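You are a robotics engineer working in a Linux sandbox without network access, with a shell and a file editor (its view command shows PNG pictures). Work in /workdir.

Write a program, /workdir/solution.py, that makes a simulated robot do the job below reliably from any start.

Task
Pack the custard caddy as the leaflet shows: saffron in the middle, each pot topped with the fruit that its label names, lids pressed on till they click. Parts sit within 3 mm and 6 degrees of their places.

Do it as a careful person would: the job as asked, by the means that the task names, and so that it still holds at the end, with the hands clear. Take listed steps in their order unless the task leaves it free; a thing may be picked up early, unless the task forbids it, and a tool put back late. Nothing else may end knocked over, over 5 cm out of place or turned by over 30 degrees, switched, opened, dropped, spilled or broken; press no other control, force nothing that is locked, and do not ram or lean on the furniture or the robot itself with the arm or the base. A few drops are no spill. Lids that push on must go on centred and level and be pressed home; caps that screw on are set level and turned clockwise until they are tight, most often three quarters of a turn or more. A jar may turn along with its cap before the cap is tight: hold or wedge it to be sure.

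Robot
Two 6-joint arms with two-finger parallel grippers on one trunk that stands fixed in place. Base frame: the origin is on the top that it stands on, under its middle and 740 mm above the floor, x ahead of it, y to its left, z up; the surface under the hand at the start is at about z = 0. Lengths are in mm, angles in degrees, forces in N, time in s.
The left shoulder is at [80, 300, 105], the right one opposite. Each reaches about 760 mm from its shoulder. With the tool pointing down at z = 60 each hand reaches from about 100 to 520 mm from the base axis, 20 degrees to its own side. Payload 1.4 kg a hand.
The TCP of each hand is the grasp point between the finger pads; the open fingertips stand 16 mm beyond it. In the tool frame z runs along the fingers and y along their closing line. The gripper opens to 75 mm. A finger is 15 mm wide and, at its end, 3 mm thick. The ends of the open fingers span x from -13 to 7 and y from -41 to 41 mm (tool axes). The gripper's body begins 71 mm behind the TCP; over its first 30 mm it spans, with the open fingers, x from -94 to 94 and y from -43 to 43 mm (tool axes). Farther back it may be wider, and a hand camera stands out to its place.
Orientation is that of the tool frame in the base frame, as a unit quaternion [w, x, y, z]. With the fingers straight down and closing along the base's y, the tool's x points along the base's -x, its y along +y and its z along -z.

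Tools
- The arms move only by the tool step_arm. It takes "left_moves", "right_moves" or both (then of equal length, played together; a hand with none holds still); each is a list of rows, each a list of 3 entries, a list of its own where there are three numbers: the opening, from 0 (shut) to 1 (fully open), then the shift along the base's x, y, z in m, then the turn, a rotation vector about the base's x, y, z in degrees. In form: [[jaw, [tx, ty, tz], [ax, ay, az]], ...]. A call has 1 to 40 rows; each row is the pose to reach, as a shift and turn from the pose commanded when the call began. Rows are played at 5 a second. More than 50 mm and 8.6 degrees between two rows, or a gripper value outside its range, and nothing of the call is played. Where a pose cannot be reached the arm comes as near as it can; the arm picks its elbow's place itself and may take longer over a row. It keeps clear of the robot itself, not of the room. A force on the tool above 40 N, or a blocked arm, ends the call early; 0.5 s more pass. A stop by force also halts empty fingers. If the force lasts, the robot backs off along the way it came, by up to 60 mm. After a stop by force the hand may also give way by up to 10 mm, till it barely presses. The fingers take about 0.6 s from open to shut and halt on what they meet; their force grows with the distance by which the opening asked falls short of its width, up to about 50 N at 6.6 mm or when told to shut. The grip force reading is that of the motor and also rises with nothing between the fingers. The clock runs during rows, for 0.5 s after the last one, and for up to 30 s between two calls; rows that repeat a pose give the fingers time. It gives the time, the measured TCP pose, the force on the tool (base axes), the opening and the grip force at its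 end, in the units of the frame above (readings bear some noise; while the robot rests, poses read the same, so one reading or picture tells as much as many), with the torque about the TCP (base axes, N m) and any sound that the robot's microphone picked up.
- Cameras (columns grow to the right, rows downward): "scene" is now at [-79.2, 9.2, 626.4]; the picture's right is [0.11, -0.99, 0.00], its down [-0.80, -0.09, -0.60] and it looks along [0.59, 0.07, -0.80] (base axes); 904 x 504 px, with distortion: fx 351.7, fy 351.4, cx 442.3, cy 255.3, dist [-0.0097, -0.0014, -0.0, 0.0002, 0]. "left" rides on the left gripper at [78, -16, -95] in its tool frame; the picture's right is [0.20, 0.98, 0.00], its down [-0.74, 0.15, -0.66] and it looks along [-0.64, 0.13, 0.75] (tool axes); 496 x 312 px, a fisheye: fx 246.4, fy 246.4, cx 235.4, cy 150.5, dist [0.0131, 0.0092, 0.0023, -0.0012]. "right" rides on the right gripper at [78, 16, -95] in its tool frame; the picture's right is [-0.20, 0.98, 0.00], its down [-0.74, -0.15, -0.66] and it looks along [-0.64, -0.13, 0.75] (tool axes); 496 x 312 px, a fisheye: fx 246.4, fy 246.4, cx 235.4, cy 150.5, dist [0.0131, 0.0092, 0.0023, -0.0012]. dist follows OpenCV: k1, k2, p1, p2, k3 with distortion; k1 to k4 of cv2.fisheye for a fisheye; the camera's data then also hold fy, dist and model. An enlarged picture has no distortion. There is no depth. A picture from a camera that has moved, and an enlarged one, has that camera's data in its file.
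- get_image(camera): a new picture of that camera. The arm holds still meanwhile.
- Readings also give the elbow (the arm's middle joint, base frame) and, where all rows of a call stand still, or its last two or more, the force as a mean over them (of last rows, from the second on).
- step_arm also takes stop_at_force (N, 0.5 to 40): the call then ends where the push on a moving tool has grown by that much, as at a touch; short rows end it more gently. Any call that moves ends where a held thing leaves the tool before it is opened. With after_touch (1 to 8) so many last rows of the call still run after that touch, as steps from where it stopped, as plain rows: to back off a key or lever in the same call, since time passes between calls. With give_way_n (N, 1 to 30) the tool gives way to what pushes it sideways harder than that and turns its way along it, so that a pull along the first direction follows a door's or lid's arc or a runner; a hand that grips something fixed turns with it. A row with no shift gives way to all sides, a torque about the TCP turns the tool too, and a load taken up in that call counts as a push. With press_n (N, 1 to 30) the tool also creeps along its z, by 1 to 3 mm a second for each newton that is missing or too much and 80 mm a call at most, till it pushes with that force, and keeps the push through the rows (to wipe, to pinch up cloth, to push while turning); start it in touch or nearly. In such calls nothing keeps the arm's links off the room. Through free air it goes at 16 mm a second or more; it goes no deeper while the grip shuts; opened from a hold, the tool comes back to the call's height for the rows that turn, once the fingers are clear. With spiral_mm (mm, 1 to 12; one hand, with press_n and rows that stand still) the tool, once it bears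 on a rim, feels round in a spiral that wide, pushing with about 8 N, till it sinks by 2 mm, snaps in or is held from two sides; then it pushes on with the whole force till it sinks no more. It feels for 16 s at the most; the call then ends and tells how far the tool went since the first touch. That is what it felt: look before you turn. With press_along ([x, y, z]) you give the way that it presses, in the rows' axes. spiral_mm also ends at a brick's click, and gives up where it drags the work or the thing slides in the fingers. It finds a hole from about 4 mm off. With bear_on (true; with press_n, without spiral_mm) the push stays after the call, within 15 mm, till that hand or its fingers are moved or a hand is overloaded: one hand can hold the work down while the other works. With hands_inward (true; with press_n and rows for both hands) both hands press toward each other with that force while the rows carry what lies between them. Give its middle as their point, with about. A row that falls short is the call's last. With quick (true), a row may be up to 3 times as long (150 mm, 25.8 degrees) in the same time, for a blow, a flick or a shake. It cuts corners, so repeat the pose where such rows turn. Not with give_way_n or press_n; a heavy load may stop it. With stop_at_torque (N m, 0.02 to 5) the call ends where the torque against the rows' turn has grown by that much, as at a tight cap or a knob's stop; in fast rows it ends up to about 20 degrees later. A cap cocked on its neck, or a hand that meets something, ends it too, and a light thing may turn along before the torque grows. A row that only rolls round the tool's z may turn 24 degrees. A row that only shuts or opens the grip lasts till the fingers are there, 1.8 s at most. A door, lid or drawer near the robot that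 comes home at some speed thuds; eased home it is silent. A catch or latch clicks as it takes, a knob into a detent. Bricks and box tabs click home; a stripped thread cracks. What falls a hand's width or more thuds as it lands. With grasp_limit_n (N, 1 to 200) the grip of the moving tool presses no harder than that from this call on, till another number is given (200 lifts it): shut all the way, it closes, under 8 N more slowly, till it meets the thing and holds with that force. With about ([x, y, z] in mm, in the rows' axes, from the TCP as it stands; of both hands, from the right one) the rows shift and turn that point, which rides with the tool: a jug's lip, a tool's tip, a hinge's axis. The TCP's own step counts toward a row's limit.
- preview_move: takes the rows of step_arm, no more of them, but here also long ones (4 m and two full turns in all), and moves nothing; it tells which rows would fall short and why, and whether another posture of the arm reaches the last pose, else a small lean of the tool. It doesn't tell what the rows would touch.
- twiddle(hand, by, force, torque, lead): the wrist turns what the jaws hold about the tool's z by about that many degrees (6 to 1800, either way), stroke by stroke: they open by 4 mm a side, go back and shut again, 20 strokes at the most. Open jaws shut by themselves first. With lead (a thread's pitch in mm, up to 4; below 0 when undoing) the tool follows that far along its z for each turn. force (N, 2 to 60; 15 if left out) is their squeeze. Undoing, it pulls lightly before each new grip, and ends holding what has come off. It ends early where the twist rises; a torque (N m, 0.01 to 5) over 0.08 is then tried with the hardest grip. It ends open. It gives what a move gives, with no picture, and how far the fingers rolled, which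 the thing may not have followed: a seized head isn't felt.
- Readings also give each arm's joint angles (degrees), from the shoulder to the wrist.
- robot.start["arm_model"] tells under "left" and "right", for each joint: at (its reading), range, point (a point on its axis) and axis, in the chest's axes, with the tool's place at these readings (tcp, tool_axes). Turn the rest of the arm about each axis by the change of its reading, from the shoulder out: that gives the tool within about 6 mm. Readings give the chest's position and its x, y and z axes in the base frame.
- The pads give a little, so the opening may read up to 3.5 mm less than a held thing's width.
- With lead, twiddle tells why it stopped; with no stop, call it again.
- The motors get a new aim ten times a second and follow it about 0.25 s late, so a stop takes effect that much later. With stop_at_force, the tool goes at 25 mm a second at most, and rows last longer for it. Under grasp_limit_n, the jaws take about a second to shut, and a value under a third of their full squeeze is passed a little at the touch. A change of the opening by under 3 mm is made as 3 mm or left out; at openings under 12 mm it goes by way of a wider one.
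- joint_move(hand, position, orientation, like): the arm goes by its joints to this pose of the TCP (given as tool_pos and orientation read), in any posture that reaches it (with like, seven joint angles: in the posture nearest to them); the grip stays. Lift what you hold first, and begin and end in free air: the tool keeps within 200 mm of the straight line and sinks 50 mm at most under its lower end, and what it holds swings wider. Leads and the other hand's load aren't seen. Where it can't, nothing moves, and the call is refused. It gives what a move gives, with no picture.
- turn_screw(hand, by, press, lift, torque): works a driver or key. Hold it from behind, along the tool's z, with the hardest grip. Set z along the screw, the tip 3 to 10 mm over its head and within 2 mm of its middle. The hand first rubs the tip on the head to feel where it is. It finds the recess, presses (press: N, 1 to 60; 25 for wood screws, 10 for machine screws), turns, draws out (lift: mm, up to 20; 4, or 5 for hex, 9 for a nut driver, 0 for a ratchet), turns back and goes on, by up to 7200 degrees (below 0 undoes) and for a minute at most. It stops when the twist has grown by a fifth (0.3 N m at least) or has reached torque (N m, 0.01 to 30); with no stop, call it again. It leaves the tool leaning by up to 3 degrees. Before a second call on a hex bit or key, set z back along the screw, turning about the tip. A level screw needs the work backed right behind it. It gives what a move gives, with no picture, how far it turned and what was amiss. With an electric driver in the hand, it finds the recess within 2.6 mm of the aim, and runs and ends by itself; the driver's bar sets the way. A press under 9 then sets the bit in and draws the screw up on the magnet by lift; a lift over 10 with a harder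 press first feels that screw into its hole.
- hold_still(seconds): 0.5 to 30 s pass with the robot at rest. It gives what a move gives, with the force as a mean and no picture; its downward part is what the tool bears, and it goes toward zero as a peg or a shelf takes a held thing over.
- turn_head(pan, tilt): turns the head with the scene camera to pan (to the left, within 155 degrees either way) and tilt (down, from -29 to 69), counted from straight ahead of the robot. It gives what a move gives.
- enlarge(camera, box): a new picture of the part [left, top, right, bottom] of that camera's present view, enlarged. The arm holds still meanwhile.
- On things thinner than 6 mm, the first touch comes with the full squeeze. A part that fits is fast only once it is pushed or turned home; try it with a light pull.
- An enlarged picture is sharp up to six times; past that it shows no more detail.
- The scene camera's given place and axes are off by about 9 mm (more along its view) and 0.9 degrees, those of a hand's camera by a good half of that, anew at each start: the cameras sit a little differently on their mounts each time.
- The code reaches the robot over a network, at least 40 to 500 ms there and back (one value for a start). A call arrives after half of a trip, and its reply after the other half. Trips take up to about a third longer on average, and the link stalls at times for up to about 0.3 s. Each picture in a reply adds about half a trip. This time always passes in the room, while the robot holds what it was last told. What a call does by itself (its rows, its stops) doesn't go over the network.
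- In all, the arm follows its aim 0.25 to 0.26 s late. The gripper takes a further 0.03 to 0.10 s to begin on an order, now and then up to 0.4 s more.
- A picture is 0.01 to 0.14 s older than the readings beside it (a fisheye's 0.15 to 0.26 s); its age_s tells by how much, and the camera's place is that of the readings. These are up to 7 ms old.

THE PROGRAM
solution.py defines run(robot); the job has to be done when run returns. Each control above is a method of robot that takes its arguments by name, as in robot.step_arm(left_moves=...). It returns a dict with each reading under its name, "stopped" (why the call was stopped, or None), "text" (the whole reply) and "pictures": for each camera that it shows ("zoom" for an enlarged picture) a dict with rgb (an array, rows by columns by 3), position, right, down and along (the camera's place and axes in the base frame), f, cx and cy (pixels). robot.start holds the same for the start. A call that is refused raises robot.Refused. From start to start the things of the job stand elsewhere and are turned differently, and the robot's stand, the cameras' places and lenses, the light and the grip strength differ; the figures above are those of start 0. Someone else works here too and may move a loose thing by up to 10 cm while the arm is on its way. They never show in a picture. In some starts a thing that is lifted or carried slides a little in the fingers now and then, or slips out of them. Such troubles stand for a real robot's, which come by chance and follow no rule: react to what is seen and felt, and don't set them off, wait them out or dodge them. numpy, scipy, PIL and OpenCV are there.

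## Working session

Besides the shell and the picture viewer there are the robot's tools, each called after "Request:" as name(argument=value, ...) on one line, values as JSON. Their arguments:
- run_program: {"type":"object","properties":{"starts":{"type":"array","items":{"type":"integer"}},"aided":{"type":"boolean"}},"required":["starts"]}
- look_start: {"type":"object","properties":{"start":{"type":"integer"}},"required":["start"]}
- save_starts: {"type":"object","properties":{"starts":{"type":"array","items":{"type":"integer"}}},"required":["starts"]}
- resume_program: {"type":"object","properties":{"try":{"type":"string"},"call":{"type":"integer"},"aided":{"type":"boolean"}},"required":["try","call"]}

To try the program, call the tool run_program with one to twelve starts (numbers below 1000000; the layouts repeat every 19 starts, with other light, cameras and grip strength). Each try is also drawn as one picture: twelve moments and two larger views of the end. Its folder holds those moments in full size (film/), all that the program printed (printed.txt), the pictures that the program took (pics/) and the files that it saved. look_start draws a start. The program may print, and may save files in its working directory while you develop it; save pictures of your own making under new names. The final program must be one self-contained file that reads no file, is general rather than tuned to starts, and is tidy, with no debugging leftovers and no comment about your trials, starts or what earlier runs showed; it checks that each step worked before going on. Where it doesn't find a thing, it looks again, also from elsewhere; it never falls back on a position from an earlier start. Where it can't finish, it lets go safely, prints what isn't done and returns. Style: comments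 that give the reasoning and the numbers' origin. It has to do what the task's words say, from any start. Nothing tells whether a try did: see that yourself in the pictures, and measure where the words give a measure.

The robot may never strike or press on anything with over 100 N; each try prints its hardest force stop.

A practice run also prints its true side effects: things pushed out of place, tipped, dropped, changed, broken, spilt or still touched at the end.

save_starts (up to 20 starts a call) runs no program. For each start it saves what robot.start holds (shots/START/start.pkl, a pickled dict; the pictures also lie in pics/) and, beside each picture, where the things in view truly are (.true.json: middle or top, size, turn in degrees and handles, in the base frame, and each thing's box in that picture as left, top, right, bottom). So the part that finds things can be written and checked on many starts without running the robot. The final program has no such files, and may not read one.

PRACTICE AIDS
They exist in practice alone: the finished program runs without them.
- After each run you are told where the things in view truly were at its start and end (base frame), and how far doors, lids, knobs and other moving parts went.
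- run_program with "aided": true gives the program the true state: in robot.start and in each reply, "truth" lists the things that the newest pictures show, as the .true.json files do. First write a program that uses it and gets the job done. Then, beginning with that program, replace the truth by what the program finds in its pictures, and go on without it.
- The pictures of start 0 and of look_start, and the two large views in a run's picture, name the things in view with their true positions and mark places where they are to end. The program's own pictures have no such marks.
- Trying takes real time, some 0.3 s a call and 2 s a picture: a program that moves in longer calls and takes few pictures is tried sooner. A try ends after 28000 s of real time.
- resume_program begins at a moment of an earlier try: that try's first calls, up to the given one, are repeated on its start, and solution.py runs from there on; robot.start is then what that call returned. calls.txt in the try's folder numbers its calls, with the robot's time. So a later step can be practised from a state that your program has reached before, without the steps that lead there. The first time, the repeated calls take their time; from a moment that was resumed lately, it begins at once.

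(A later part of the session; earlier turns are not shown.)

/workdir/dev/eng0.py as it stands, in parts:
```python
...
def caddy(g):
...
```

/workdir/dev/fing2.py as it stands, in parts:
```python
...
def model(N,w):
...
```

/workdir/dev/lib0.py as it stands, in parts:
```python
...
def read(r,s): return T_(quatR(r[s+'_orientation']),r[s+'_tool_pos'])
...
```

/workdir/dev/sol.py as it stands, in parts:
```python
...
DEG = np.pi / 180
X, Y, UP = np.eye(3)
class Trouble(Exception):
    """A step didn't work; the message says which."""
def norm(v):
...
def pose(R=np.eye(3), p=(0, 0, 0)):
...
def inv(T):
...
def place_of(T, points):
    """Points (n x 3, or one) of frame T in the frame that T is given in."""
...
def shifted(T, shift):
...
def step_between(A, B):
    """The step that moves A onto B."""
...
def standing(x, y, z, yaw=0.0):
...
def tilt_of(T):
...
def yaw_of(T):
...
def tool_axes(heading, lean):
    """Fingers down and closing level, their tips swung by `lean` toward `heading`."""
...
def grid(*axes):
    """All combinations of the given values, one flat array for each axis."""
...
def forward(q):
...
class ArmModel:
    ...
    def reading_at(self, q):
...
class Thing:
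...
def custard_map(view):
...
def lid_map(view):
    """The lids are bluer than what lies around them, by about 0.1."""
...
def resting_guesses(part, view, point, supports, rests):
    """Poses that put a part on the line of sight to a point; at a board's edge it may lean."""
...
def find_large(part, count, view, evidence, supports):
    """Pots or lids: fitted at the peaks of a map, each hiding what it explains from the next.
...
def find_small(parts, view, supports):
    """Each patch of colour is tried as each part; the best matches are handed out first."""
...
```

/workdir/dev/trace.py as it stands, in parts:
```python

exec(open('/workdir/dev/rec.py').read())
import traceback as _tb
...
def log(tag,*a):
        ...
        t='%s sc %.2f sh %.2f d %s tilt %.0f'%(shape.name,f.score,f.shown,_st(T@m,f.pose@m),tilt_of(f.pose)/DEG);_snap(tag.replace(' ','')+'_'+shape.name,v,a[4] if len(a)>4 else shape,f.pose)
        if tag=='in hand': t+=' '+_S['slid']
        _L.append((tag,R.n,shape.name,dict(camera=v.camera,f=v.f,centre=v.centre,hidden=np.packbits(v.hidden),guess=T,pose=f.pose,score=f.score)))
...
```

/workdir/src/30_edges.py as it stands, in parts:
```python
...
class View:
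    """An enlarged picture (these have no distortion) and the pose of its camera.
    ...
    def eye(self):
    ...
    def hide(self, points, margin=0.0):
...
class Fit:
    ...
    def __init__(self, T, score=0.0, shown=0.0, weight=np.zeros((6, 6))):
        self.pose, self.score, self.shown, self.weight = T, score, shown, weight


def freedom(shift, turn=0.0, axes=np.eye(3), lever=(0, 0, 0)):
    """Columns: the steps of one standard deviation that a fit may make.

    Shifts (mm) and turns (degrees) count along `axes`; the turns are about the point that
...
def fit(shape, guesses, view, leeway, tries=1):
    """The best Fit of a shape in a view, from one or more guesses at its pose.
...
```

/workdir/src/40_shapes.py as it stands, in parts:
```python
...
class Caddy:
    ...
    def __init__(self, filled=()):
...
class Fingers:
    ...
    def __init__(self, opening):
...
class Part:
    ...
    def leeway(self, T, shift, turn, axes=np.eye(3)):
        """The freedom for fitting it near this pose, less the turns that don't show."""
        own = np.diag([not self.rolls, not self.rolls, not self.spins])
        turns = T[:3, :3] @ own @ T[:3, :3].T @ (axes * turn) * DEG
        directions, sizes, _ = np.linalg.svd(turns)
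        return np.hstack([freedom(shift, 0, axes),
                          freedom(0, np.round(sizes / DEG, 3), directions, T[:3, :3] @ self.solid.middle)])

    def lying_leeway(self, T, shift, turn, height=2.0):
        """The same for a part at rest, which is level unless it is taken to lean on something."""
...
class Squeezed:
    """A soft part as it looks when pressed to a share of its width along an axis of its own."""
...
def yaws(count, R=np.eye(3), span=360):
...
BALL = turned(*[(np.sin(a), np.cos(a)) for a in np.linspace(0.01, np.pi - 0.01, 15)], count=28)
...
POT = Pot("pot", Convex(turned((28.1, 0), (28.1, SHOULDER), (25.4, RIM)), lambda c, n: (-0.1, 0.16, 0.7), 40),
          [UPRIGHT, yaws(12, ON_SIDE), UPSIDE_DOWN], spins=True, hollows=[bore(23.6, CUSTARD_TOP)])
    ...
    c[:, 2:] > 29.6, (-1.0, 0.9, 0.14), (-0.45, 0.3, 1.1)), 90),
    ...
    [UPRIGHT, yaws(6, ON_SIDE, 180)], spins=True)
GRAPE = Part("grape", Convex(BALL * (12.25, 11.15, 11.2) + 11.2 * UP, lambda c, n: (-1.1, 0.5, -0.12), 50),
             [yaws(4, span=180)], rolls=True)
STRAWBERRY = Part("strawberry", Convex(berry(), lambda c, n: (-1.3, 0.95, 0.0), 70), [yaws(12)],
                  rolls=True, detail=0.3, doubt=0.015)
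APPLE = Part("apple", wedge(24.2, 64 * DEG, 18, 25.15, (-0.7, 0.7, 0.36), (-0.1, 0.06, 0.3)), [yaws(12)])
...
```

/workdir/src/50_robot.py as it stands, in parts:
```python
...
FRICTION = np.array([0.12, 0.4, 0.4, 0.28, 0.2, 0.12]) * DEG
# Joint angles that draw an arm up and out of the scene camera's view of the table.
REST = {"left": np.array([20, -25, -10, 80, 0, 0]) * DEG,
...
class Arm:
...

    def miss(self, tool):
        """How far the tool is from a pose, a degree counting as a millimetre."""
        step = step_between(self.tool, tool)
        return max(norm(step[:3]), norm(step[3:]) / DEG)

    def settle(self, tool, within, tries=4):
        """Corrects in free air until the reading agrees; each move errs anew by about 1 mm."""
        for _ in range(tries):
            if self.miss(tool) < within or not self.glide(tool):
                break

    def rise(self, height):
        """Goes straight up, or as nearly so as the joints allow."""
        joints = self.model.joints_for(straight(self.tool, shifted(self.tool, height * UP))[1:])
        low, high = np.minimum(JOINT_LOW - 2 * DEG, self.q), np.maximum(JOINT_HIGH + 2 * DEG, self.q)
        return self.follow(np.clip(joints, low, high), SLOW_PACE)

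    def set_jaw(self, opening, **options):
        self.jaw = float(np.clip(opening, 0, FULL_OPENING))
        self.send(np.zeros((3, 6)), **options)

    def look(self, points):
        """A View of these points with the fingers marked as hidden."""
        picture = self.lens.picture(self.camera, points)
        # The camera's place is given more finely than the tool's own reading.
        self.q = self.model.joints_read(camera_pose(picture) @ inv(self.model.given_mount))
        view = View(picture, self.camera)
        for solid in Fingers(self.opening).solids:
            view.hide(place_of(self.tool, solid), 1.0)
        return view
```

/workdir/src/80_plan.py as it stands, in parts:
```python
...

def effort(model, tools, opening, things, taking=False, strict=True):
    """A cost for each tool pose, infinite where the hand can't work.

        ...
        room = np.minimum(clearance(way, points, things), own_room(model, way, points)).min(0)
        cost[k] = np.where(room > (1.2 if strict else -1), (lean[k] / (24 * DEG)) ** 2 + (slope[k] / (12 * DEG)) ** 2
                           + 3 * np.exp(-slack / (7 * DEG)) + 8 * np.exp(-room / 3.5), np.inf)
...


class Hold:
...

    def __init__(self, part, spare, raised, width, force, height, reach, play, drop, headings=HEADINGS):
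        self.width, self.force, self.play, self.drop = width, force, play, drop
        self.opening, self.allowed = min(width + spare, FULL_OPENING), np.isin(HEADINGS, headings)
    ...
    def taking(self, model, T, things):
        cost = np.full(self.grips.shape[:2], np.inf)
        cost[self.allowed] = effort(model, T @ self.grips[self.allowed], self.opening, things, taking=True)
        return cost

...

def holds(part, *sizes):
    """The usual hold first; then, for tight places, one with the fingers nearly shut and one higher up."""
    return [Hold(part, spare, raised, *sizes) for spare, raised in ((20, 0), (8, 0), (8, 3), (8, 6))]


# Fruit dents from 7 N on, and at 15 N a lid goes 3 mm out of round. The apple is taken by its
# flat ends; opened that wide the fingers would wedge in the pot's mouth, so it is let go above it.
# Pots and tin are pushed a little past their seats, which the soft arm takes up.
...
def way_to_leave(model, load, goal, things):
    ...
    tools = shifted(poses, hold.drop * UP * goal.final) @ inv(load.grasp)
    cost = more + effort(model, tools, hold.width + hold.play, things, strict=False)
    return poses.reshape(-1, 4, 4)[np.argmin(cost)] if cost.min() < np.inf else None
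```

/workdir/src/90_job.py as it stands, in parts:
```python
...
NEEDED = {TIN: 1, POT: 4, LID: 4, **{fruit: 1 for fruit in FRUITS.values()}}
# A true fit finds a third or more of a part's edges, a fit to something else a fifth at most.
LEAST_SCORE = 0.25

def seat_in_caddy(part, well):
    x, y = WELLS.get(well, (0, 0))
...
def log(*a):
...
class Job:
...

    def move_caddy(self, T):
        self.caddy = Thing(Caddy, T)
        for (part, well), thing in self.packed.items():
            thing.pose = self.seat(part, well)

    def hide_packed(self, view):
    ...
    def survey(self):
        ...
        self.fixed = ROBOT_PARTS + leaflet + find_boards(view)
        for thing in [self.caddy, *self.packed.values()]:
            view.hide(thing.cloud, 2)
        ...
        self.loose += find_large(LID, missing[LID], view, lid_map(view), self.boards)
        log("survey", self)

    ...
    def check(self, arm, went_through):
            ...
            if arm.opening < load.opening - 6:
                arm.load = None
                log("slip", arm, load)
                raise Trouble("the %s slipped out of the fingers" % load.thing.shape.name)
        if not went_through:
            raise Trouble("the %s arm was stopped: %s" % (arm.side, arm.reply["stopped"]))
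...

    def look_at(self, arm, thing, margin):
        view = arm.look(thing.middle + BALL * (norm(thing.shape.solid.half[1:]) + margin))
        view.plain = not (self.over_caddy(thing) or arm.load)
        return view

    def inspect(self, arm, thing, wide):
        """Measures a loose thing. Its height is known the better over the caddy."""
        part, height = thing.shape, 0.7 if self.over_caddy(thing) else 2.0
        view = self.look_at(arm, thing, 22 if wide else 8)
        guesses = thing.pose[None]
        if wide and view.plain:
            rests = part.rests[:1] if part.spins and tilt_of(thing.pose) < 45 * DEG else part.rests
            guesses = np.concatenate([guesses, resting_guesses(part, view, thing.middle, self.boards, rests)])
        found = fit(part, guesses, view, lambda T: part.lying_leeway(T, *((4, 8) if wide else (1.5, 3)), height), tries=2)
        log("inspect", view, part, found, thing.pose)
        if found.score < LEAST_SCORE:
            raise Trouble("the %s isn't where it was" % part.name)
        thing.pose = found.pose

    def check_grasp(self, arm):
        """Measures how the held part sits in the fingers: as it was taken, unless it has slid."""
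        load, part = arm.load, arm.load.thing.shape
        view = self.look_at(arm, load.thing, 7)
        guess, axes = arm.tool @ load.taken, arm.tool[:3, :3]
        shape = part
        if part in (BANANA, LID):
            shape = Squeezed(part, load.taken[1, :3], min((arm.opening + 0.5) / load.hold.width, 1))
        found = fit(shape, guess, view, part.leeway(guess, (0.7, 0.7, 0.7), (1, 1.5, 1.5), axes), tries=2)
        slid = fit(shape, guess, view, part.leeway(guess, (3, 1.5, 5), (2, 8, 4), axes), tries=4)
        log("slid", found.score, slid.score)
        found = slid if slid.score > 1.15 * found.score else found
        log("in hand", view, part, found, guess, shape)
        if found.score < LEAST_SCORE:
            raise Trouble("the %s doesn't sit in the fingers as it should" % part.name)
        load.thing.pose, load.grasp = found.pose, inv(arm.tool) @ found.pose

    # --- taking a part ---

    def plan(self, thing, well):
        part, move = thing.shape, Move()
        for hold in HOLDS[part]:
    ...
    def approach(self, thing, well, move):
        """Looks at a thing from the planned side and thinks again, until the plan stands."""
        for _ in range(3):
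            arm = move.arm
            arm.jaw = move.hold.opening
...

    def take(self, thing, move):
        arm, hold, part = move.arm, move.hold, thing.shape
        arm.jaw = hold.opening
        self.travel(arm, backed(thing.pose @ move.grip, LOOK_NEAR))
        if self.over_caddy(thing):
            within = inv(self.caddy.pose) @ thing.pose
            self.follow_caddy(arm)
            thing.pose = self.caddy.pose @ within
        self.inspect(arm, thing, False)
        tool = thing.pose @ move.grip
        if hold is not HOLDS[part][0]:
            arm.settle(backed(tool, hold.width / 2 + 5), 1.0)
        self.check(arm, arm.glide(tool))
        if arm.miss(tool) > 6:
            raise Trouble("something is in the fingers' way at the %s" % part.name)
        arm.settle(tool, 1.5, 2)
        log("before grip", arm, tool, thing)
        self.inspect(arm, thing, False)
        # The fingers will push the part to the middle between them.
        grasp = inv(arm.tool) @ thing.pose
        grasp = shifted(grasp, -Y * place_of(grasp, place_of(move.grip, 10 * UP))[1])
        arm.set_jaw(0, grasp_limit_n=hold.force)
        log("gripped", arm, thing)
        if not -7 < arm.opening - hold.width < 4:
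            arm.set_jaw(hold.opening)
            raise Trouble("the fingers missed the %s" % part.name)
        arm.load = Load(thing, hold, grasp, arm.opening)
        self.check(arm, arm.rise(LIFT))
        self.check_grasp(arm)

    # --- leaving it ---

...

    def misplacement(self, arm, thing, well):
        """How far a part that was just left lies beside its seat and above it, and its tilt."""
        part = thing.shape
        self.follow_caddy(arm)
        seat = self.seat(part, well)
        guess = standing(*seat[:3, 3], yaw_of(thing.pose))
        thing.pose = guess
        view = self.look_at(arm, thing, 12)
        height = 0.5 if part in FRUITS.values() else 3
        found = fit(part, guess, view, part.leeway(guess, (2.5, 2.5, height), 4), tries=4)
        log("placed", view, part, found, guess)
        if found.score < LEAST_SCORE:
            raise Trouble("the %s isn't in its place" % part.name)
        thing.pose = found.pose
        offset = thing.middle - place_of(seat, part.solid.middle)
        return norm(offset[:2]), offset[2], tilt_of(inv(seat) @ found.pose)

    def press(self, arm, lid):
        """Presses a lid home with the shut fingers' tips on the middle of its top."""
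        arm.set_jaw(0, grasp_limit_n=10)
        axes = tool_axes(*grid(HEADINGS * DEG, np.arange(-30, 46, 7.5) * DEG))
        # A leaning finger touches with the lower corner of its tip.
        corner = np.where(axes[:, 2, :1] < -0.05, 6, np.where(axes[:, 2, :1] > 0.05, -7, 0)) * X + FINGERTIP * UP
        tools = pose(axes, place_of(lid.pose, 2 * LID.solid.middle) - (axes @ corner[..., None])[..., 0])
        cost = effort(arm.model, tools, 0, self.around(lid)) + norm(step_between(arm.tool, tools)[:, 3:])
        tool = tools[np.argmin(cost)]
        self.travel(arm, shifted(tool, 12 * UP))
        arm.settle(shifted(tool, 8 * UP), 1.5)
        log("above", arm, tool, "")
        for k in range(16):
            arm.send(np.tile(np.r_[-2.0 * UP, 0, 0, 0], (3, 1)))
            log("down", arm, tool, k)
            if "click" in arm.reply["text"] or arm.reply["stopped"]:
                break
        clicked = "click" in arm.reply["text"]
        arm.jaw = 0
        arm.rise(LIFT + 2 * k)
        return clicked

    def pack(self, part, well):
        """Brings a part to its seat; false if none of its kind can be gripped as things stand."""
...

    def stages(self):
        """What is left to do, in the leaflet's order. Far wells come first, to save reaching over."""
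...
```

```bash
cd /workdir; cat > dev/ed.py <<'EOF'
def sub(fn,a,b,n=1):
    fn='/workdir/src/'+fn if '/' not in fn else fn
    s=open(fn).read();assert a in s,(fn,a[:70]);open(fn,'w').write(s.replace(a,b,n))
def between(fn,a,b,new):
    """replace from the start of a up to (not including) b"""
    fn='/workdir/src/'+fn if '/' not in fn else fn
    s=open(fn).read();i=s.index(a);j=s.index(b,i+1) if b else len(s);open(fn,'w').write(s[:i]+new+s[j:])
EOF
python3 - <<'EOF'
import sys;sys.path.insert(0,'/workdir/dev')
from ed import *
f='40_shapes.py'
sub(f,"BALL * (12.25, 11.15, 11.2) + 11.2 * UP","BALL * (12.1, 11, 11.1) + 11.2 * UP")
sub(f,"[yaws(4, span=180)], rolls=True)","[yaws(4, span=180)], rolls=True, doubt=0.012)")
sub(f,"rolls=True, detail=0.3, doubt=0.015)","rolls=True, detail=0.4, doubt=0.015)")
sub(f,'''        """The freedom for fitting it near this pose, less the turns that don't show."""
        own = np.diag([not self.rolls, not self.rolls, not self.spins])
''','''        """The freedom for fitting it near this pose, less the turns that don't show.

        A round part's heading shows only faintly, so it is never known as well as another's.
        """
        own = np.diag([0, 0, 2] if self.rolls else [1, 1, not self.spins])
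''')
f='50_robot.py'
sub(f,"# Joint angles that draw","# How stiffly the motors hold their joints (N m a radian), from the give under a known push.\nSTIFFNESS = np.array([80, 80, 80, 15, 15, 15])\n# Joint angles that draw")
between(f,"    def miss(self","    def rise(",'''    def miss(self, tool):
        """How far the tool is from a pose; height counts by half, a degree as a millimetre."""
        step = step_between(self.tool, tool)
        return max(norm(step[:3] * (1, 1, 0.5)), norm(step[3:]) / DEG)

    def settle(self, tool, within):
        """Corrects in free air until the reading agrees; each move errs anew by about 1 mm."""
        for _ in range(9):
            if self.miss(tool) < within or not self.glide(tool):
                break

    def press(self, forces):
        """Bears straight down with each force in turn until something clicks; true if it did.

        The wrist is softer than the shoulder, so a command straight into the work would push
        askew. Instead each joint is led by just the angle that its share of the load takes up.
        """
        start, force, clicked = self.q, 0.0, False
        give = -step_between(forward(start), forward(start + 1e-4 * np.eye(6)))[:, 2] / 1e-4 / 1000 / STIFFNESS

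        def ramp(first, last, rows):
            aims = self.model.reading_at(start + np.r_[np.linspace(first, last, rows), last, last][:, None] * give)
            return self.send(step_between(aims[0], aims[1:]))

        for more in forces:
            went_through = ramp(force, more, 2 + int(more - force) // 3)
            force, clicked = more, any(word in str(self.reply.get("heard")) for word in ("snap", "click"))
            if clicked or not went_through:
                break
        ramp(force, 0, 8)
        return clicked

''')
f='80_plan.py'
sub(f,"def effort(model, tools, opening, things, taking=False, strict=True):","def effort(model, tools, opening, things, taking=False, strict=True, least_room=1.2):")
sub(f,"room > (1.2 if strict else -1)","room > least_room")
sub(f,"things, strict=False)","things, strict=False, least_room=-1.5)")
sub(f,"def __init__(self, part, spare, raised, width,","def __init__(self, part, spare, raised, least_room, width,")
sub(f,"self.width, self.force, self.play, self.drop = width, force, play, drop","self.width, self.force, self.play, self.drop, self.least_room = width, force, play, drop, least_room")
sub(f,"self.opening, things, taking=True)","self.opening, things,\n                                    taking=True, least_room=self.least_room)")
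between(f,"def holds(part","# Fruit dents",'''def holds(part, *sizes):
    """The usual hold first; for tight places, fingers nearly shut, higher up, and at last brushing."""
    return [Hold(part, *fit_in, *sizes)
            for fit_in in ((20, 0, 1.2), (8, 0, 1.2), (8, 3, 1.2), (8, 6, 1.2), (6, 3, -1.5))]


''')
f='90_job.py'
between(f,"# A true fit finds","def seat_in_caddy",'''# Lids click at about 22 N; the robot itself ends a call at 40 N.
PRESS_FORCES = (12, 17, 21, 24, 27, 30, 33, 36)


''')
sub(f,'''    def move_caddy(self, T):
        self.caddy = Thing(Caddy, T)
''','''    def move_caddy(self, T):
        for thing in filter(self.over_caddy, self.loose):
            thing.pose = T @ inv(self.caddy.pose) @ thing.pose
        self.caddy = Thing(Caddy, T)
''')
between(f,"        for thing in [self.caddy, *self.packed.values()]:","        log(\"survey\"",'''        # Against the caddy's own colours nothing can be told from here; what lay on it is kept.
        self.loose = list(filter(self.over_caddy, self.loose))
        known = self.loose + list(self.packed.values())
        for thing in [self.caddy] + known:
            view.hide(thing.cloud, 2)
        missing = {part: count - sum(t.shape is part for t in known) for part, count in NEEDED.items()}
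        self.loose += find_large(POT, missing[POT], view, custard_map(view), self.boards)
        small = [part for part in (TIN, *FRUITS.values()) if missing[part]]
        self.loose += find_small(small + [LEMON], view, self.boards)
        self.loose += find_large(LID, missing[LID], view, lid_map(view), self.boards)
''')
sub(f,'''                arm.load = None
                log("slip", arm, load)
''','''                arm.load = None
                self.loose.remove(load.thing)
                log("slip", arm, load)
''')
between(f,"    def look_at(self","    # --- taking a part",'''    def look_at(self, arm, thing, margin):
        """A close View. The hand's shadow spoils the hues, so any change of colour counts as an edge."""
        view = arm.look(thing.middle + BALL * (norm(thing.shape.solid.half[1:]) + margin))
        view.plain = False
        return view

    def inspect(self, arm, thing, wide):
        """Measures a loose thing. Its height is known the better over the caddy."""
        part, height = thing.shape, 0.7 if self.over_caddy(thing) else 2.0
        view = self.look_at(arm, thing, 22 if wide else 8)
        guesses = thing.pose[None]
        if wide and not self.over_caddy(thing):
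            rests = part.rests[:1] if part.spins and tilt_of(thing.pose) < 45 * DEG else part.rests
            guesses = np.concatenate([guesses, resting_guesses(part, view, thing.middle, self.boards, rests)])
            view.plain = True
        found = fit(part, guesses, view, lambda T: part.lying_leeway(T, *((4, 8) if wide else (1.5, 3)), height), tries=2)
        log("inspect", view, part, found, thing.pose)
        if not found.is_real(view):
            self.loose.remove(thing)
            raise Trouble("the %s isn't where it was" % part.name)
        thing.pose = found.pose

    def check_grasp(self, arm):
        """Measures how the held part sits in the fingers: as it did before, unless it has slid."""
        load, part = arm.load, arm.load.thing.shape
        view = self.look_at(arm, load.thing, 7)
        guess, axes = arm.tool @ load.taken, arm.tool[:3, :3]
        shape = part
        if part in (BANANA, LID):
            shape = Squeezed(part, load.taken[1, :3], min((arm.opening + 0.5) / load.hold.width, 1))
        found = fit(shape, guess, view, part.leeway(guess, (0.7, 0.7, 0.7), (1, 2.5, 1.5), axes), tries=2)
        slid = fit(shape, guess, view, part.leeway(guess, (3, 1.5, 5), (2, 8, 4), axes), tries=4)
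        log("slid", found.score, slid.score)
        if slid.score > found.score + 0.1:
            found, load.taken = slid, inv(arm.tool) @ slid.pose
        log("in hand", view, part, found, guess, shape)
        if not found.is_real(view):
            raise Trouble("the %s doesn't sit in the fingers as it should" % part.name)
        load.thing.pose, load.grasp = found.pose, inv(arm.tool) @ found.pose

''')
between(f,"    def take(self","    # --- leaving it",'''    def take(self, thing, move):
        arm, hold, part = move.arm, move.hold, thing.shape
        arm.jaw = hold.opening
        self.travel(arm, backed(thing.pose @ move.grip, LOOK_NEAR))
        if self.over_caddy(thing):
            self.follow_caddy(arm)
        self.inspect(arm, thing, False)
        # Aim with the fingertips just short of the part, so that the last stretch is a short one.
        tool = thing.pose @ move.grip
        overlap = FINGERTIP - place_of(inv(move.grip), part.hull.cloud)[:, 2].min()
        arm.settle(backed(tool, min(overlap + 4, LOOK_NEAR)), 1.5 if hold is HOLDS[part][0] else 1.0)
        self.check(arm, arm.glide(tool))
        if arm.miss(tool) > 5:
            raise Trouble("something is in the fingers' way at the %s" % part.name)
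        arm.settle(tool, 1.8)
        log("before grip", arm, tool, thing)
        self.inspect(arm, thing, False)
        arm.set_jaw(0, grasp_limit_n=hold.force)
        log("gripped", arm, thing)
        if not -7 < arm.opening - hold.width < 4:
            arm.set_jaw(hold.opening)
            raise Trouble("the fingers missed the %s" % part.name)
        # The fingers have pushed the part to the middle between them.
        grasp = inv(arm.tool) @ thing.pose
        grasp = shifted(grasp, -Y * place_of(grasp, place_of(move.grip, 10 * UP))[1])
        arm.load = Load(thing, hold, grasp, arm.opening)
        self.check(arm, arm.rise(LIFT))
        self.check_grasp(arm)

''')
between(f,"    def misplacement(self","    def stages(",'''    def misplacement(self, arm, thing, well):
        """How far a part that was just left lies beside its seat and above it, and its tilt."""
        part = thing.shape
        self.follow_caddy(arm)
        seat = self.seat(part, well)
        guess = thing.pose = standing(*seat[:3, 3], yaw_of(thing.pose))
        view = self.look_at(arm, thing, 12)
        # A part that is in its well, or on its pot, can't be far off; a fruit only lies at a known height.
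        shift, turn = ((1.5, 1.5, 0.4), (1, 1, 4)) if part in FRUITS.values() else ((0.6, 0.6, 1.5), 0.7)
        found = fit(part, guess, view, part.leeway(guess, shift, turn), tries=3)
        astray = fit(part, guess, view, part.leeway(guess, 3.5, 7), tries=5)
        log("slid", found.score, astray.score)
        found = astray if astray.score > found.score + 0.1 else found
        log("placed", view, part, found, guess)
        if not found.is_real(view):
            self.loose.remove(thing)
            raise Trouble("the %s isn't in its place" % part.name)
        thing.pose = found.pose
        offset = thing.middle - place_of(seat, part.solid.middle)
        return norm(offset[:2]), offset[2], tilt_of(inv(seat) @ found.pose)

    def press(self, arm, lid):
        """Presses a lid with the shut fingers' tips on the middle of its top; true if it clicked."""
        arm.set_jaw(0, grasp_limit_n=10)
        axes = tool_axes(*grid(HEADINGS * DEG, np.arange(-30, 46, 7.5) * DEG))
        # A leaning finger touches with the lower corner of its tip.
        corner = np.where(axes[:, 2, :1] < -0.05, 6, np.where(axes[:, 2, :1] > 0.05, -7, 0)) * X + FINGERTIP * UP
        tools = pose(axes, place_of(lid.pose, 2 * LID.solid.middle) - (axes @ corner[..., None])[..., 0])
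        cost = effort(arm.model, tools, 0, self.around(lid), strict=False)
        tool = tools[np.argmin(cost + norm(step_between(arm.tool, tools)[:, 3:]))]
        self.travel(arm, shifted(tool, 12 * UP))
        arm.settle(shifted(tool, 5 * UP), 1.5)
        self.check(arm, arm.glide(tool))
        log("above", arm, tool, "")
        clicked = arm.press(PRESS_FORCES)
        log("pressed", clicked)
        self.check(arm, arm.rise(LIFT + 15))
        return clicked

    def finish(self, arm, thing, well, attempt):
        """Checks a part that was left at its seat, and presses it if it's a lid; true if it is home."""
        part = thing.shape
        beside, above, tilt = self.misplacement(arm, thing, well)
        # Of the 3 mm allowed, 1 mm is kept for the error in measuring; less after several tries.
        level = tilt < 5 * DEG and above < 4
        if part in FRUITS.values():
            return level and beside < 2 + 0.12 * attempt
        if part is not LID:
            return level and beside < 3
        return level and beside < 3 and (self.press(arm, thing) or self.press(arm, thing))

    def pack(self, part, well):
        """Brings a part to its seat; false if none of its kind can be gripped as things stand."""
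        for attempt in range(8):
            things = [t for t in self.loose if t.shape is part]
            choices = [(self.plan(t, well), t) for t in list(filter(self.over_caddy, things)) or things]
            if not choices:
                raise Trouble("no %s is in sight" % part.name)
            move, thing = min(choices, key=lambda c: c[0].cost)
            if move.cost == np.inf:
                return False
            log("plan", part, well, move, thing)
            move = self.approach(thing, well, move)
            # After a fresh start a part may turn out to be at its seat already.
            if attempt or norm(thing.pose[:3, 3] - self.seat(part, well)[:3, 3]) > 5:
                self.take(thing, move)
                if not move.goal.final:
                    self.set_down(move.arm, move.goal)
                    continue
                self.insert(move.arm, move.goal)
            if self.finish(move.arm, thing, well, attempt):
                self.loose.remove(thing)
                self.packed[part, well] = thing
                self.move_caddy(self.caddy.pose)
                return True
        raise Trouble("the %s doesn't come to sit right" % part.name)

''')
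sub(f,"for _ in range(3):\n            try:","for _ in range(6):\n            try:")
f='30_edges.py'
sub(f,'''        self.pose, self.score, self.shown, self.weight = T, score, shown, weight
''','''        self.pose, self.score, self.shown, self.weight = T, score, shown, weight

    def is_real(self, view):
        """A true fit finds a third of a part's edges by their hues, or half by any change; a false one far fewer."""
        return self.score > (0.25 if view.plain else 0.38)
''')
sub('/workdir/dev/trace.py',"if tag=='in hand': t+=","if tag in('in hand','placed'): t+=")
EOF
./build.sh dev/trace.py
```

```text
(no output)
```

Request:
run_program(starts=[3,8,0,13], aided=true)

```text
start 3: the program ran to its end; ended at 476 s after 280 calls; force stops 0; side effects: none; picture: runs/025_start3/film.png
truly, at the start (base frame, mm): custard caddy middle [363.0, 14.0, 15.0], turned -91.0 degrees; saffron tin middle [390.0, 449.0, 20.0], turned 40.0 degrees; custard pot middle [433.0, 356.0, 37.0], turned -167.0 degrees; custard pot middle [324.0, 273.0, 37.0], turned 91.0 degrees; custard pot middle [222.0, 379.0, 31.0], turned 118.0 degrees; custard pot middle [424.0, 274.0, 37.0], turned 91.0 degrees; ripe strawberry middle [225.0, -103.0, 14.0], turned 10.0 degrees; seedless grape middle [342.0, -161.0, 21.0], turned 149.0 degrees; apple piece middle [254.0, -193.0, 21.0], turned -147.0 degrees; banana slice middle [476.0, 206.0, 18.0], turned 97.0 degrees; dome lid middle [312.0, -320.0, 32.0], turned -16.0 degrees; dome lid middle [314.0, -423.0, 29.0], turned -79.0 degrees; dome lid middle [409.0, -331.0, 32.0], turned 77.0 degrees; dome lid middle [498.0, -275.0, 27.0], turned 10.0 degrees; lid board middle [355.0, -283.0, 5.0], turned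 -90.0 degrees; pot board middle [374.0, 277.0, 5.0], turned -89.0 degrees
truly, at the end (base frame, mm): custard caddy middle [363.0, 14.0, 15.0], turned -91.0 degrees; saffron tin middle [364.0, 13.0, 31.0], turned -61.0 degrees; custard pot middle [419.0, 59.0, 44.0], turned 135.0 degrees; custard pot middle [414.0, -37.0, 38.0], turned 59.0 degrees; custard pot middle [315.0, 63.0, 38.0], turned 64.0 degrees; custard pot middle [314.0, -35.0, 38.0], turned 29.0 degrees; ripe strawberry middle [225.0, -103.0, 14.0], turned 10.0 degrees; seedless grape middle [342.0, -161.0, 21.0], turned 149.0 degrees; apple piece middle [433.0, 50.0, 69.0], turned -98.0 degrees; banana slice middle [476.0, 206.0, 18.0], turned 97.0 degrees; dome lid middle [312.0, -320.0, 32.0], turned -16.0 degrees; dome lid middle [314.0, -423.0, 29.0], turned -79.0 degrees; dome lid middle [409.0, -331.0, 32.0], turned 77.0 degrees; dome lid middle [498.0, -275.0, 27.0], turned 10.0 degrees; lid board middle [355.0, -283.0, 5.0], turned -90.0 degrees; pot board middle [374.0, 277.0, 5.0], turned -89.0 degrees
Starting afresh: the pot isn't where it was.
Starting afresh: the apple isn't in its place.
Starting afresh: no apple is in sight.
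Starting afresh: no apple is in sight.
Starting afresh: no apple is in sight.
Starting afresh: no apple is in sight.
calls 280 real 534 cpu 85

start 8: the program ran to its end; ended at 480 s after 342 calls; force stops 0; side effects: fc pot0 is still touched; picture: runs/025_start8/film.png
truly, at the start (base frame, mm): custard caddy middle [363.0, -29.0, 15.0], turned 1.0 degrees; saffron tin middle [509.0, 297.0, 20.0], turned -161.0 degrees; custard pot middle [447.0, 157.0, 37.0], turned 18.0 degrees; custard pot middle [318.0, 254.0, 37.0], turned 87.0 degrees; custard pot middle [286.0, 382.0, 37.0], turned -11.0 degrees; custard pot middle [418.0, 249.0, 37.0], turned 87.0 degrees; ripe strawberry middle [288.0, -235.0, 24.0], turned 90.0 degrees; seedless grape middle [500.0, -413.0, 11.0], turned 84.0 degrees; apple piece middle [413.0, -386.0, 21.0], turned -88.0 degrees; banana slice middle [234.0, 219.0, 13.0], turned -95.0 degrees; dome lid middle [318.0, -321.0, 32.0], turned 90.0 degrees; dome lid middle [287.0, -420.0, 32.0], turned 175.0 degrees; dome lid middle [395.0, -315.0, 32.0], turned 7.0 degrees; dome lid middle [202.0, -189.0, 22.0], turned -160.0 degrees; pot board middle [368.0, 256.0, 5.0], turned -93.0 degrees; lid board middle [368.0, -325.0, 5.0], turned -90.0 degrees
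truly, at the end (base frame, mm): custard caddy middle [363.0, -29.0, 15.0], turned 1.0 degrees; saffron tin middle [363.0, -27.0, 31.0], turned 155.0 degrees; custard pot middle [274.0, -377.0, 299.0], turned -124.0 degrees; custard pot middle [313.0, -78.0, 38.0], turned 53.0 degrees; custard pot middle [412.0, 24.0, 38.0], turned -60.0 degrees; custard pot middle [413.0, -76.0, 38.0], turned 53.0 degrees; ripe strawberry middle [288.0, -235.0, 24.0], turned 90.0 degrees; seedless grape middle [413.0, -75.0, 66.0], turned 122.0 degrees; apple piece middle [260.0, -372.0, 323.0], turned -112.0 degrees; banana slice middle [413.0, 24.0, 63.0], turned -16.0 degrees; dome lid middle [318.0, -321.0, 32.0], turned 90.0 degrees; dome lid middle [287.0, -420.0, 32.0], turned 175.0 degrees; dome lid middle [395.0, -315.0, 32.0], turned 7.0 degrees; dome lid middle [202.0, -189.0, 22.0], turned -160.0 degrees; lid board middle [368.0, -325.0, 5.0], turned -90.0 degrees; pot board middle [368.0, 256.0, 5.0], turned -93.0 degrees
Starting afresh: the pot can't be put there from this grip.
Starting afresh: the apple isn't in its place.
Starting afresh: no apple is in sight.
Starting afresh: no apple is in sight.
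Starting afresh: no apple is in sight.
Starting afresh: no apple is in sight.
calls 342 real 533 cpu 88

start 0: the program ran to its end; ended at 4019 s after 2677 calls; force stops 0; side effects: none; picture: runs/025_start0/film.png
truly, at the start (base frame, mm): custard caddy middle [363.0, 12.0, 15.0], turned -98.0 degrees; saffron tin middle [507.0, 365.0, 24.0], turned 95.0 degrees; custard pot middle [252.0, 399.0, 37.0], turned -126.0 degrees; custard pot middle [318.0, 271.0, 37.0], turned 90.0 degrees; custard pot middle [428.0, 454.0, 27.0], turned 8.0 degrees; custard pot middle [418.0, 271.0, 37.0], turned 90.0 degrees; ripe strawberry middle [203.0, -130.0, 14.0], turned 112.0 degrees; seedless grape middle [500.0, -259.0, 11.0], turned -29.0 degrees; apple piece middle [344.0, -179.0, 21.0], turned 54.0 degrees; banana slice middle [239.0, 218.0, 14.0], turned 165.0 degrees; dome lid middle [345.0, -267.0, 32.0], turned -3.0 degrees; dome lid middle [298.0, -455.0, 22.0], turned 41.0 degrees; dome lid middle [418.0, -261.0, 32.0], turned 89.0 degrees; dome lid middle [420.0, -441.0, 22.0], turned 89.0 degrees; pot board middle [368.0, 275.0, 5.0], turned -90.0 degrees; lid board middle [368.0, -264.0, 5.0], turned -91.0 degrees
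truly, at the end (base frame, mm): custard caddy middle [363.0, 12.0, 15.0], turned -98.0 degrees; saffron tin middle [366.0, 12.0, 31.0], turned 53.0 degrees; custard pot middle [308.0, -30.0, 38.0], turned 176.0 degrees; custard pot middle [422.0, 53.0, 38.0], turned 123.0 degrees; custard pot middle [324.0, 68.0, 38.0], turned -67.0 degrees; custard pot middle [407.0, -45.0, 38.0], turned 46.0 degrees; ripe strawberry middle [323.0, 68.0, 69.0], turned -5.0 degrees; seedless grape middle [309.0, -29.0, 66.0], turned 18.0 degrees; apple piece middle [422.0, 53.0, 66.0], turned -30.0 degrees; banana slice middle [407.0, -45.0, 63.0], turned -119.0 degrees; dome lid middle [345.0, -267.0, 32.0], turned -3.0 degrees; dome lid middle [298.0, -455.0, 22.0], turned 41.0 degrees; dome lid middle [422.0, 53.0, 80.0], turned -132.0 degrees; dome lid middle [420.0, -441.0, 22.0], turned 89.0 degrees; caddy leaflet middle [619.0, 0.0, 133.0], turned -90.0 degrees; lemon wedge middle [368.0, 183.0, 20.0], turned 175.0 degrees
Starting afresh: the pot isn't where it was.
Starting afresh: the lid doesn't come to sit right.
Starting afresh: the lid doesn't come to sit right.
Starting afresh: the lid doesn't come to sit right.
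Starting afresh: the lid doesn't come to sit right.
Starting afresh: the lid doesn't come to sit right.
calls 2677 real 3632 cpu 271

start 13: the program ran to its end; ended at 1668 s after 918 calls; force stops 0; side effects: none; picture: runs/025_start13/film.png
truly, at the start (base frame, mm): custard caddy middle [334.0, 35.0, 15.0], turned -96.0 degrees; saffron tin middle [219.0, 225.0, 18.0], turned -82.0 degrees; custard pot middle [323.0, 462.0, 27.0], turned 44.0 degrees; custard pot middle [318.0, 298.0, 37.0], turned 95.0 degrees; custard pot middle [223.0, 332.0, 32.0], turned -24.0 degrees; custard pot middle [400.0, 302.0, 37.0], turned 118.0 degrees; ripe strawberry middle [205.0, -207.0, 14.0], turned -137.0 degrees; seedless grape middle [479.0, -129.0, 11.0], turned 33.0 degrees; apple piece middle [192.0, -135.0, 11.0], turned 126.0 degrees; banana slice middle [449.0, 371.0, 18.0], turned 93.0 degrees; dome lid middle [318.0, -271.0, 32.0], turned 90.0 degrees; dome lid middle [325.0, -437.0, 22.0], turned 93.0 degrees; dome lid middle [418.0, -271.0, 32.0], turned 90.0 degrees; dome lid middle [479.0, -420.0, 27.0], turned 173.0 degrees; pot board middle [368.0, 305.0, 5.0], turned -85.0 degrees; lid board middle [368.0, -275.0, 5.0], turned -90.0 degrees
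truly, at the end (base frame, mm): custard caddy middle [335.0, 35.0, 15.0], turned -96.0 degrees; saffron tin middle [337.0, 34.0, 31.0], turned 2.0 degrees; custard pot middle [382.0, -20.0, 38.0], turned -28.0 degrees; custard pot middle [392.0, 79.0, 38.0], turned 64.0 degrees; custard pot middle [292.0, 90.0, 38.0], turned 2.0 degrees; custard pot middle [282.0, -9.0, 38.0], turned 67.0 degrees; ripe strawberry middle [291.0, 88.0, 69.0], turned 123.0 degrees; seedless grape middle [281.0, -11.0, 66.0], turned 16.0 degrees; apple piece middle [394.0, 80.0, 66.0], turned -96.0 degrees; banana slice middle [384.0, -20.0, 63.0], turned 72.0 degrees; dome lid middle [318.0, -271.0, 32.0], turned 90.0 degrees; dome lid middle [292.0, 90.0, 79.0], turned -152.0 degrees; dome lid middle [382.0, -20.0, 80.0], turned 152.0 degrees; dome lid middle [392.0, 79.0, 79.0], turned -98.0 degrees; lid board middle [368.0, -275.0, 5.0], turned -90.0 degrees; pot board middle [368.0, 305.0, 5.0], turned -85.0 degrees
Starting afresh: the tin isn't where it was.
Starting afresh: the pot isn't where it was.
Starting afresh: the lid doesn't come to sit right.
Starting afresh: the caddy isn't in view.
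Starting afresh: the caddy isn't in view.
Starting afresh: the caddy isn't in view.
calls 918 real 1488 cpu 150
```

```bash
cd /workdir; for s in 3 8; do echo == $s; grep -v "^[0-9]* caddy" runs/025_start$s/trace.txt | awk '/plan apple/{p=1} p' | cut -c1-190 | head -22; done
```

```text
== 3
211 plan apple apple cost 7.6 left final (True, False, 0) lean 22 at [ 252. -200.   21.]
213 inspect apple sc 0.64 sh 1.00 d [-1.2 -2.4  0.2] [-0.7 -0.5  0.1] tilt 0
215 inspect apple sc 0.81 sh 1.00 d [ 1.7  1.5 -0.2] [ 0.4  0.5 -0.1] tilt 1
220 before grip [-0.4  1.   0.6] [0.1 0.1 0.2] F [-1.8, 4.7, -1.1] w 56.6   
221 inspect apple sc 0.92 sh 1.00 d [-0.3  0.6  0. ] [0.2 0.3 0.4] tilt 1
222 gripped w 35.5 f 5.7
224 in hand apple sc 0.89 sh 0.75 d [ 0.1 -0.3  0.7] [ 1.2  0.7 -0.1] tilt 2 (0.89 0.90)
226 in hand apple sc 0.76 sh 0.72 d [0.2 0.1 0.7] [0.  1.9 0.1] tilt 1 (0.76 0.76)
229 in hand apple sc 0.86 sh 0.75 d [0.2 0.  0.7] [0.1 1.4 0. ] tilt 1 (0.86 0.85)
237 above [0.2 0.6 0. ] [-0.1  0.1 -0.1] F [1.3, -2.2, -0.3] w 35.5   
238 down [-0.2 -0.2 -1.6] [-0.1 -0.  -0.2] F [-1.0, 0.6, -0.3] w 35.5   
238 down [-0.2 -0.2 -1.6] [-0.1 -0.  -0.2] F [-1.0, 0.6, -0.3] w 35.5   
242 placed apple sc 0.34 sh 1.00 d [-5.1 -1.6 -3.8] [ 9.5  5.9 -7.6] tilt 11 (0.14 0.34) TRUE tilt 19 z [52.0, 87.0] local [-37.2  66.9  69. ] yaw -7 seen [-48.3  45.   62.1] yaw -8
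242 TROUBLE the apple isn't in its place
253 survey cad[364,5,14] ban[481,195,18] gra[341,-169,21] str[225,-110,14] lem[379,175,20] lid[495,-286,27] lid[308,-430,29] lid[404,-340,31] lid[307,-328,31]
253 TROUBLE no apple is in sight
262 survey cad[364,5,14] ban[481,195,18] str[225,-111,14] gra[341,-169,21] lem[379,175,20] lid[495,-286,27] lid[308,-430,29] lid[404,-340,31] lid[307,-328,31]
262 TROUBLE no apple is in sight
271 survey cad[364,5,14] ban[481,195,18] str[225,-111,14] gra[341,-169,21] lem[379,175,20] lid[495,-286,27] lid[308,-430,29] lid[404,-341,31] lid[307,-328,31]
271 TROUBLE no apple is in sight
280 survey cad[364,5,14] ban[481,195,18] str[225,-110,14] gra[341,-169,21] lem[379,175,20] lid[495,-286,27] lid[308,-430,29] lid[404,-340,31] lid[307,-328,31]
280 TROUBLE no apple is in sight
== 8
279 plan apple apple cost 8.7 right final (True, False, 0) lean 15 at [ 433. -395.   21.]
281 inspect apple sc 0.64 sh 1.00 d [ 0.2 -1.6  0.7] [0.4 1.  0.5] tilt 1
283 inspect apple sc 0.86 sh 1.00 d [-1.2  0.9 -1.4] [ 0.1  1.  -0. ] tilt 2
286 before grip [ 0.8  0.6 -1.9] [-0.1  0.2 -0.1] F [-0.6, 0.5, 1.0] w 56.6   
287 inspect apple sc 0.81 sh 1.00 d [1.1 0.3 1.6] [0.  0.5 0. ] tilt 2
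288 gripped w 35.5 f 4.9
290 in hand apple sc 0.92 sh 0.75 d [0.5 0.1 0.1] [-0.1  1.6  0.5] tilt 4 (0.92 0.96)
293 in hand apple sc 0.90 sh 0.72 d [-0.1  0.5  0.2] [-2.  -0.2  0.3] tilt 0 (0.90 0.95)
296 in hand apple sc 0.95 sh 0.72 d [-0.1  0.5  0.1] [-2.3 -0.2  0.3] tilt 1 (0.95 0.96)
299 above [-0.4  0.2 -0.2] [ 0.2  0.1 -0.1] F [1.1, -0.8, 0.7] w 35.5   
300 down [-0.  -0.5 -1.1] [ 0.1 -0.   0. ] F [4.3, 3.7, 1.4] w 35.5   
300 down [-0.  -0.5 -1.1] [ 0.1 -0.   0. ] F [4.3, 3.7, 1.4] w 35.5   
304 placed apple sc 0.20 sh 1.00 d [2.9 0.7 0.1] [-0.4 -0.3  2.6] tilt 0 (0.20 0.29) TRUE tilt 1 z [89.0, 111.0] local [-50.1  49.4 100. ] yaw 0 seen [-47.1  50.7  66. ] yaw 3
304 TROUBLE the apple isn't in its place
315 survey cad[383,-38,14] str[309,-243,24] lem[384,154,20] lid[222,-198,21] lid[307,-429,31] lid[415,-324,31] lid[338,-330,31]
315 TROUBLE no apple is in sight
324 survey cad[383,-38,14] str[309,-243,24] lem[384,154,20] lid[222,-198,21] lid[307,-429,31] lid[415,-324,31] lid[338,-330,31]
324 TROUBLE no apple is in sight
333 survey cad[383,-38,14] str[309,-243,24] lem[384,154,20] lid[222,-198,21] lid[307,-429,31] lid[415,-324,31] lid[338,-330,31]
333 TROUBLE no apple is in sight
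342 survey cad[383,-38,14] str[309,-243,24] lem[384,154,20] lid[222,-198,21] lid[307,-429,31] lid[415,-324,31] lid[338,-330,31]
342 TROUBLE no apple is in sight
```

```bash
cd /workdir; for s in 0 13; do echo == $s; grep -E "plan lid|placed lid|pressed|TROUBLE" runs/025_start$s/trace.txt | cut -c1-200 | head -24; done
```

```text
== 0
84 TROUBLE the pot isn't where it was
480 plan lid apple cost 6.3 right final (True, True, 0) lean 30 at [ 431. -258.   31.]
509 placed lid sc 0.79 sh 1.00 d [-0.1 -0.2  1.3] [ 0.1 -0.1 -0. ] tilt 0 (0.79 0.79) TRUE tilt 0 z [58.0, 101.0] local [-49.7  49.1  80. ] yaw -101 seen [-49.7  49.8  78.9] yaw 170
522 pressed False
538 pressed False
539 plan lid apple cost 3.8 left final (True, True, 0) lean 22 at [437.  56.  79.]
566 placed lid sc 0.85 sh 1.00 d [-0.5 -0.4  2.1] [-0.   0.1  0. ] tilt 0 (0.85 0.85) TRUE tilt 0 z [58.0, 101.0] local [-48.7  49.2  80. ] yaw -157 seen [-49.4  49.6  79.7] yaw 115
580 pressed False
594 pressed False
595 plan lid apple cost 3.9 left final (True, True, 0) lean 22 at [437.  55.  79.]
623 placed lid sc 0.80 sh 1.00 d [-0.  -0.6  2.4] [ 0.   0.1 -0. ] tilt 0 (0.80 0.80) TRUE tilt 0 z [58.0, 101.0] local [-48.8  50.2  80. ] yaw 149 seen [-49.4  50.1  79.9] yaw 60
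636 pressed False
650 pressed False
651 plan lid apple cost 3.9 left final (True, True, 0) lean 22 at [438.  56.  80.]
675 placed lid sc 0.78 sh 1.00 d [ 0.  -0.1  1.9] [ 0.3  0.  -0. ] tilt 0 (0.78 0.78) TRUE tilt 0 z [58.0, 101.0] local [-49.8  50.1  80. ] yaw 150 seen [-49.9  50.1  79.5] yaw 60
688 pressed False
702 pressed False
703 plan lid apple cost 3.8 left final (True, True, 0) lean 22 at [438.  58.  79.]
730 placed lid sc 0.75 sh 1.00 d [-0.  -0.3  1.5] [-0.1  0.  -0. ] tilt 0 (0.75 0.76) TRUE tilt 0 z [58.0, 101.0] local [-48.8  50.2  80. ] yaw 132 seen [-49.6  50.1  79. ] yaw 45
744 pressed False
759 pressed False
760 plan lid apple cost 3.8 left final (True, True, 0) lean 22 at [438.  57.  80.]
786 placed lid sc 0.76 sh 1.00 d [-0.3 -0.3  1.2] [ 0.2 -0.1 -0. ] tilt 0 (0.76 0.76) TRUE tilt 0 z [58.0, 101.0] local [-49.7  49.1  80. ] yaw 177 seen [-49.7  49.7  78.8] yaw 90
799 pressed False
== 13
77 TROUBLE the tin isn't where it was
119 TROUBLE the pot isn't where it was
389 plan lid apple cost 4.3 right final (True, True, 0) lean 30 at [ 506. -416.   27.]
413 placed lid sc 0.80 sh 1.00 d [-0.3  0.3  1.7] [ 0.1 -0.1  0. ] tilt 0 (0.80 0.80) TRUE tilt 0 z [58.0, 101.0] local [-49.8  50.6  80. ] yaw 0 seen [-50.2  49.7  79.3] yaw -170
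423 pressed True
424 plan lid strawberry cost 5.0 right final (True, True, 0) lean 15 at [ 352. -434.   21.]
451 placed lid sc 0.79 sh 1.00 d [-0.5  0.2  1.4] [-0.1  0.2  0. ] tilt 0 (0.79 0.79) TRUE tilt 0 z [58.0, 101.0] local [-49.3 -49.9  80. ] yaw -56 seen [-50.1 -50.6  78.9] yaw -145
461 pressed True
462 plan lid banana cost 4.5 right final (True, True, 0) lean 15 at [ 444. -268.   31.]
493 placed lid sc 0.82 sh 1.00 d [-0.7  0.5  1. ] [-0.1 -0.  -0. ] tilt 0 (0.82 0.82) TRUE tilt 0 z [58.0, 101.0] local [50.9 49.1 80. ] yaw -130 seen [49.6 49.3 78.6] yaw 140
506 pressed False
520 pressed False
521 plan lid banana cost 4.0 right final (True, True, 0) lean 22 at [406. -18.  78.]
546 placed lid sc 0.80 sh 1.00 d [-0.3 -0.2  1.1] [-0.2 -0.2 -0. ] tilt 0 (0.80 0.80) TRUE tilt 0 z [58.0, 101.0] local [50.8 50.1 80. ] yaw -165 seen [50.4 49.8 78.6] yaw 105
559 pressed False
574 pressed False
575 plan lid banana cost 3.9 right final (True, True, 0) lean 22 at [408. -19.  79.]
599 placed lid sc 0.78 sh 1.00 d [0.  1.  1.6] [-0.1 -0.1 -0. ] tilt 0 (0.78 0.78) TRUE tilt 0 z [58.0, 101.0] local [49.8 50.  80. ] yaw 170 seen [49.2 49.9 79.1] yaw 80
613 pressed False
629 pressed False
630 plan lid banana cost 4.0 right final (True, True, 0) lean 22 at [407. -18.  79.]
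651 placed lid sc 0.84 sh 1.00 d [ 0.3 -0.2  1.2] [-0.1  0.  -0. ] tilt 0 (0.84 0.84) TRUE tilt 0 z [58.0, 101.0] local [50.7 51.1 80. ] yaw -155 seen [50.2 50.4 78.8] yaw 115
664 pressed False
678 pressed False
```

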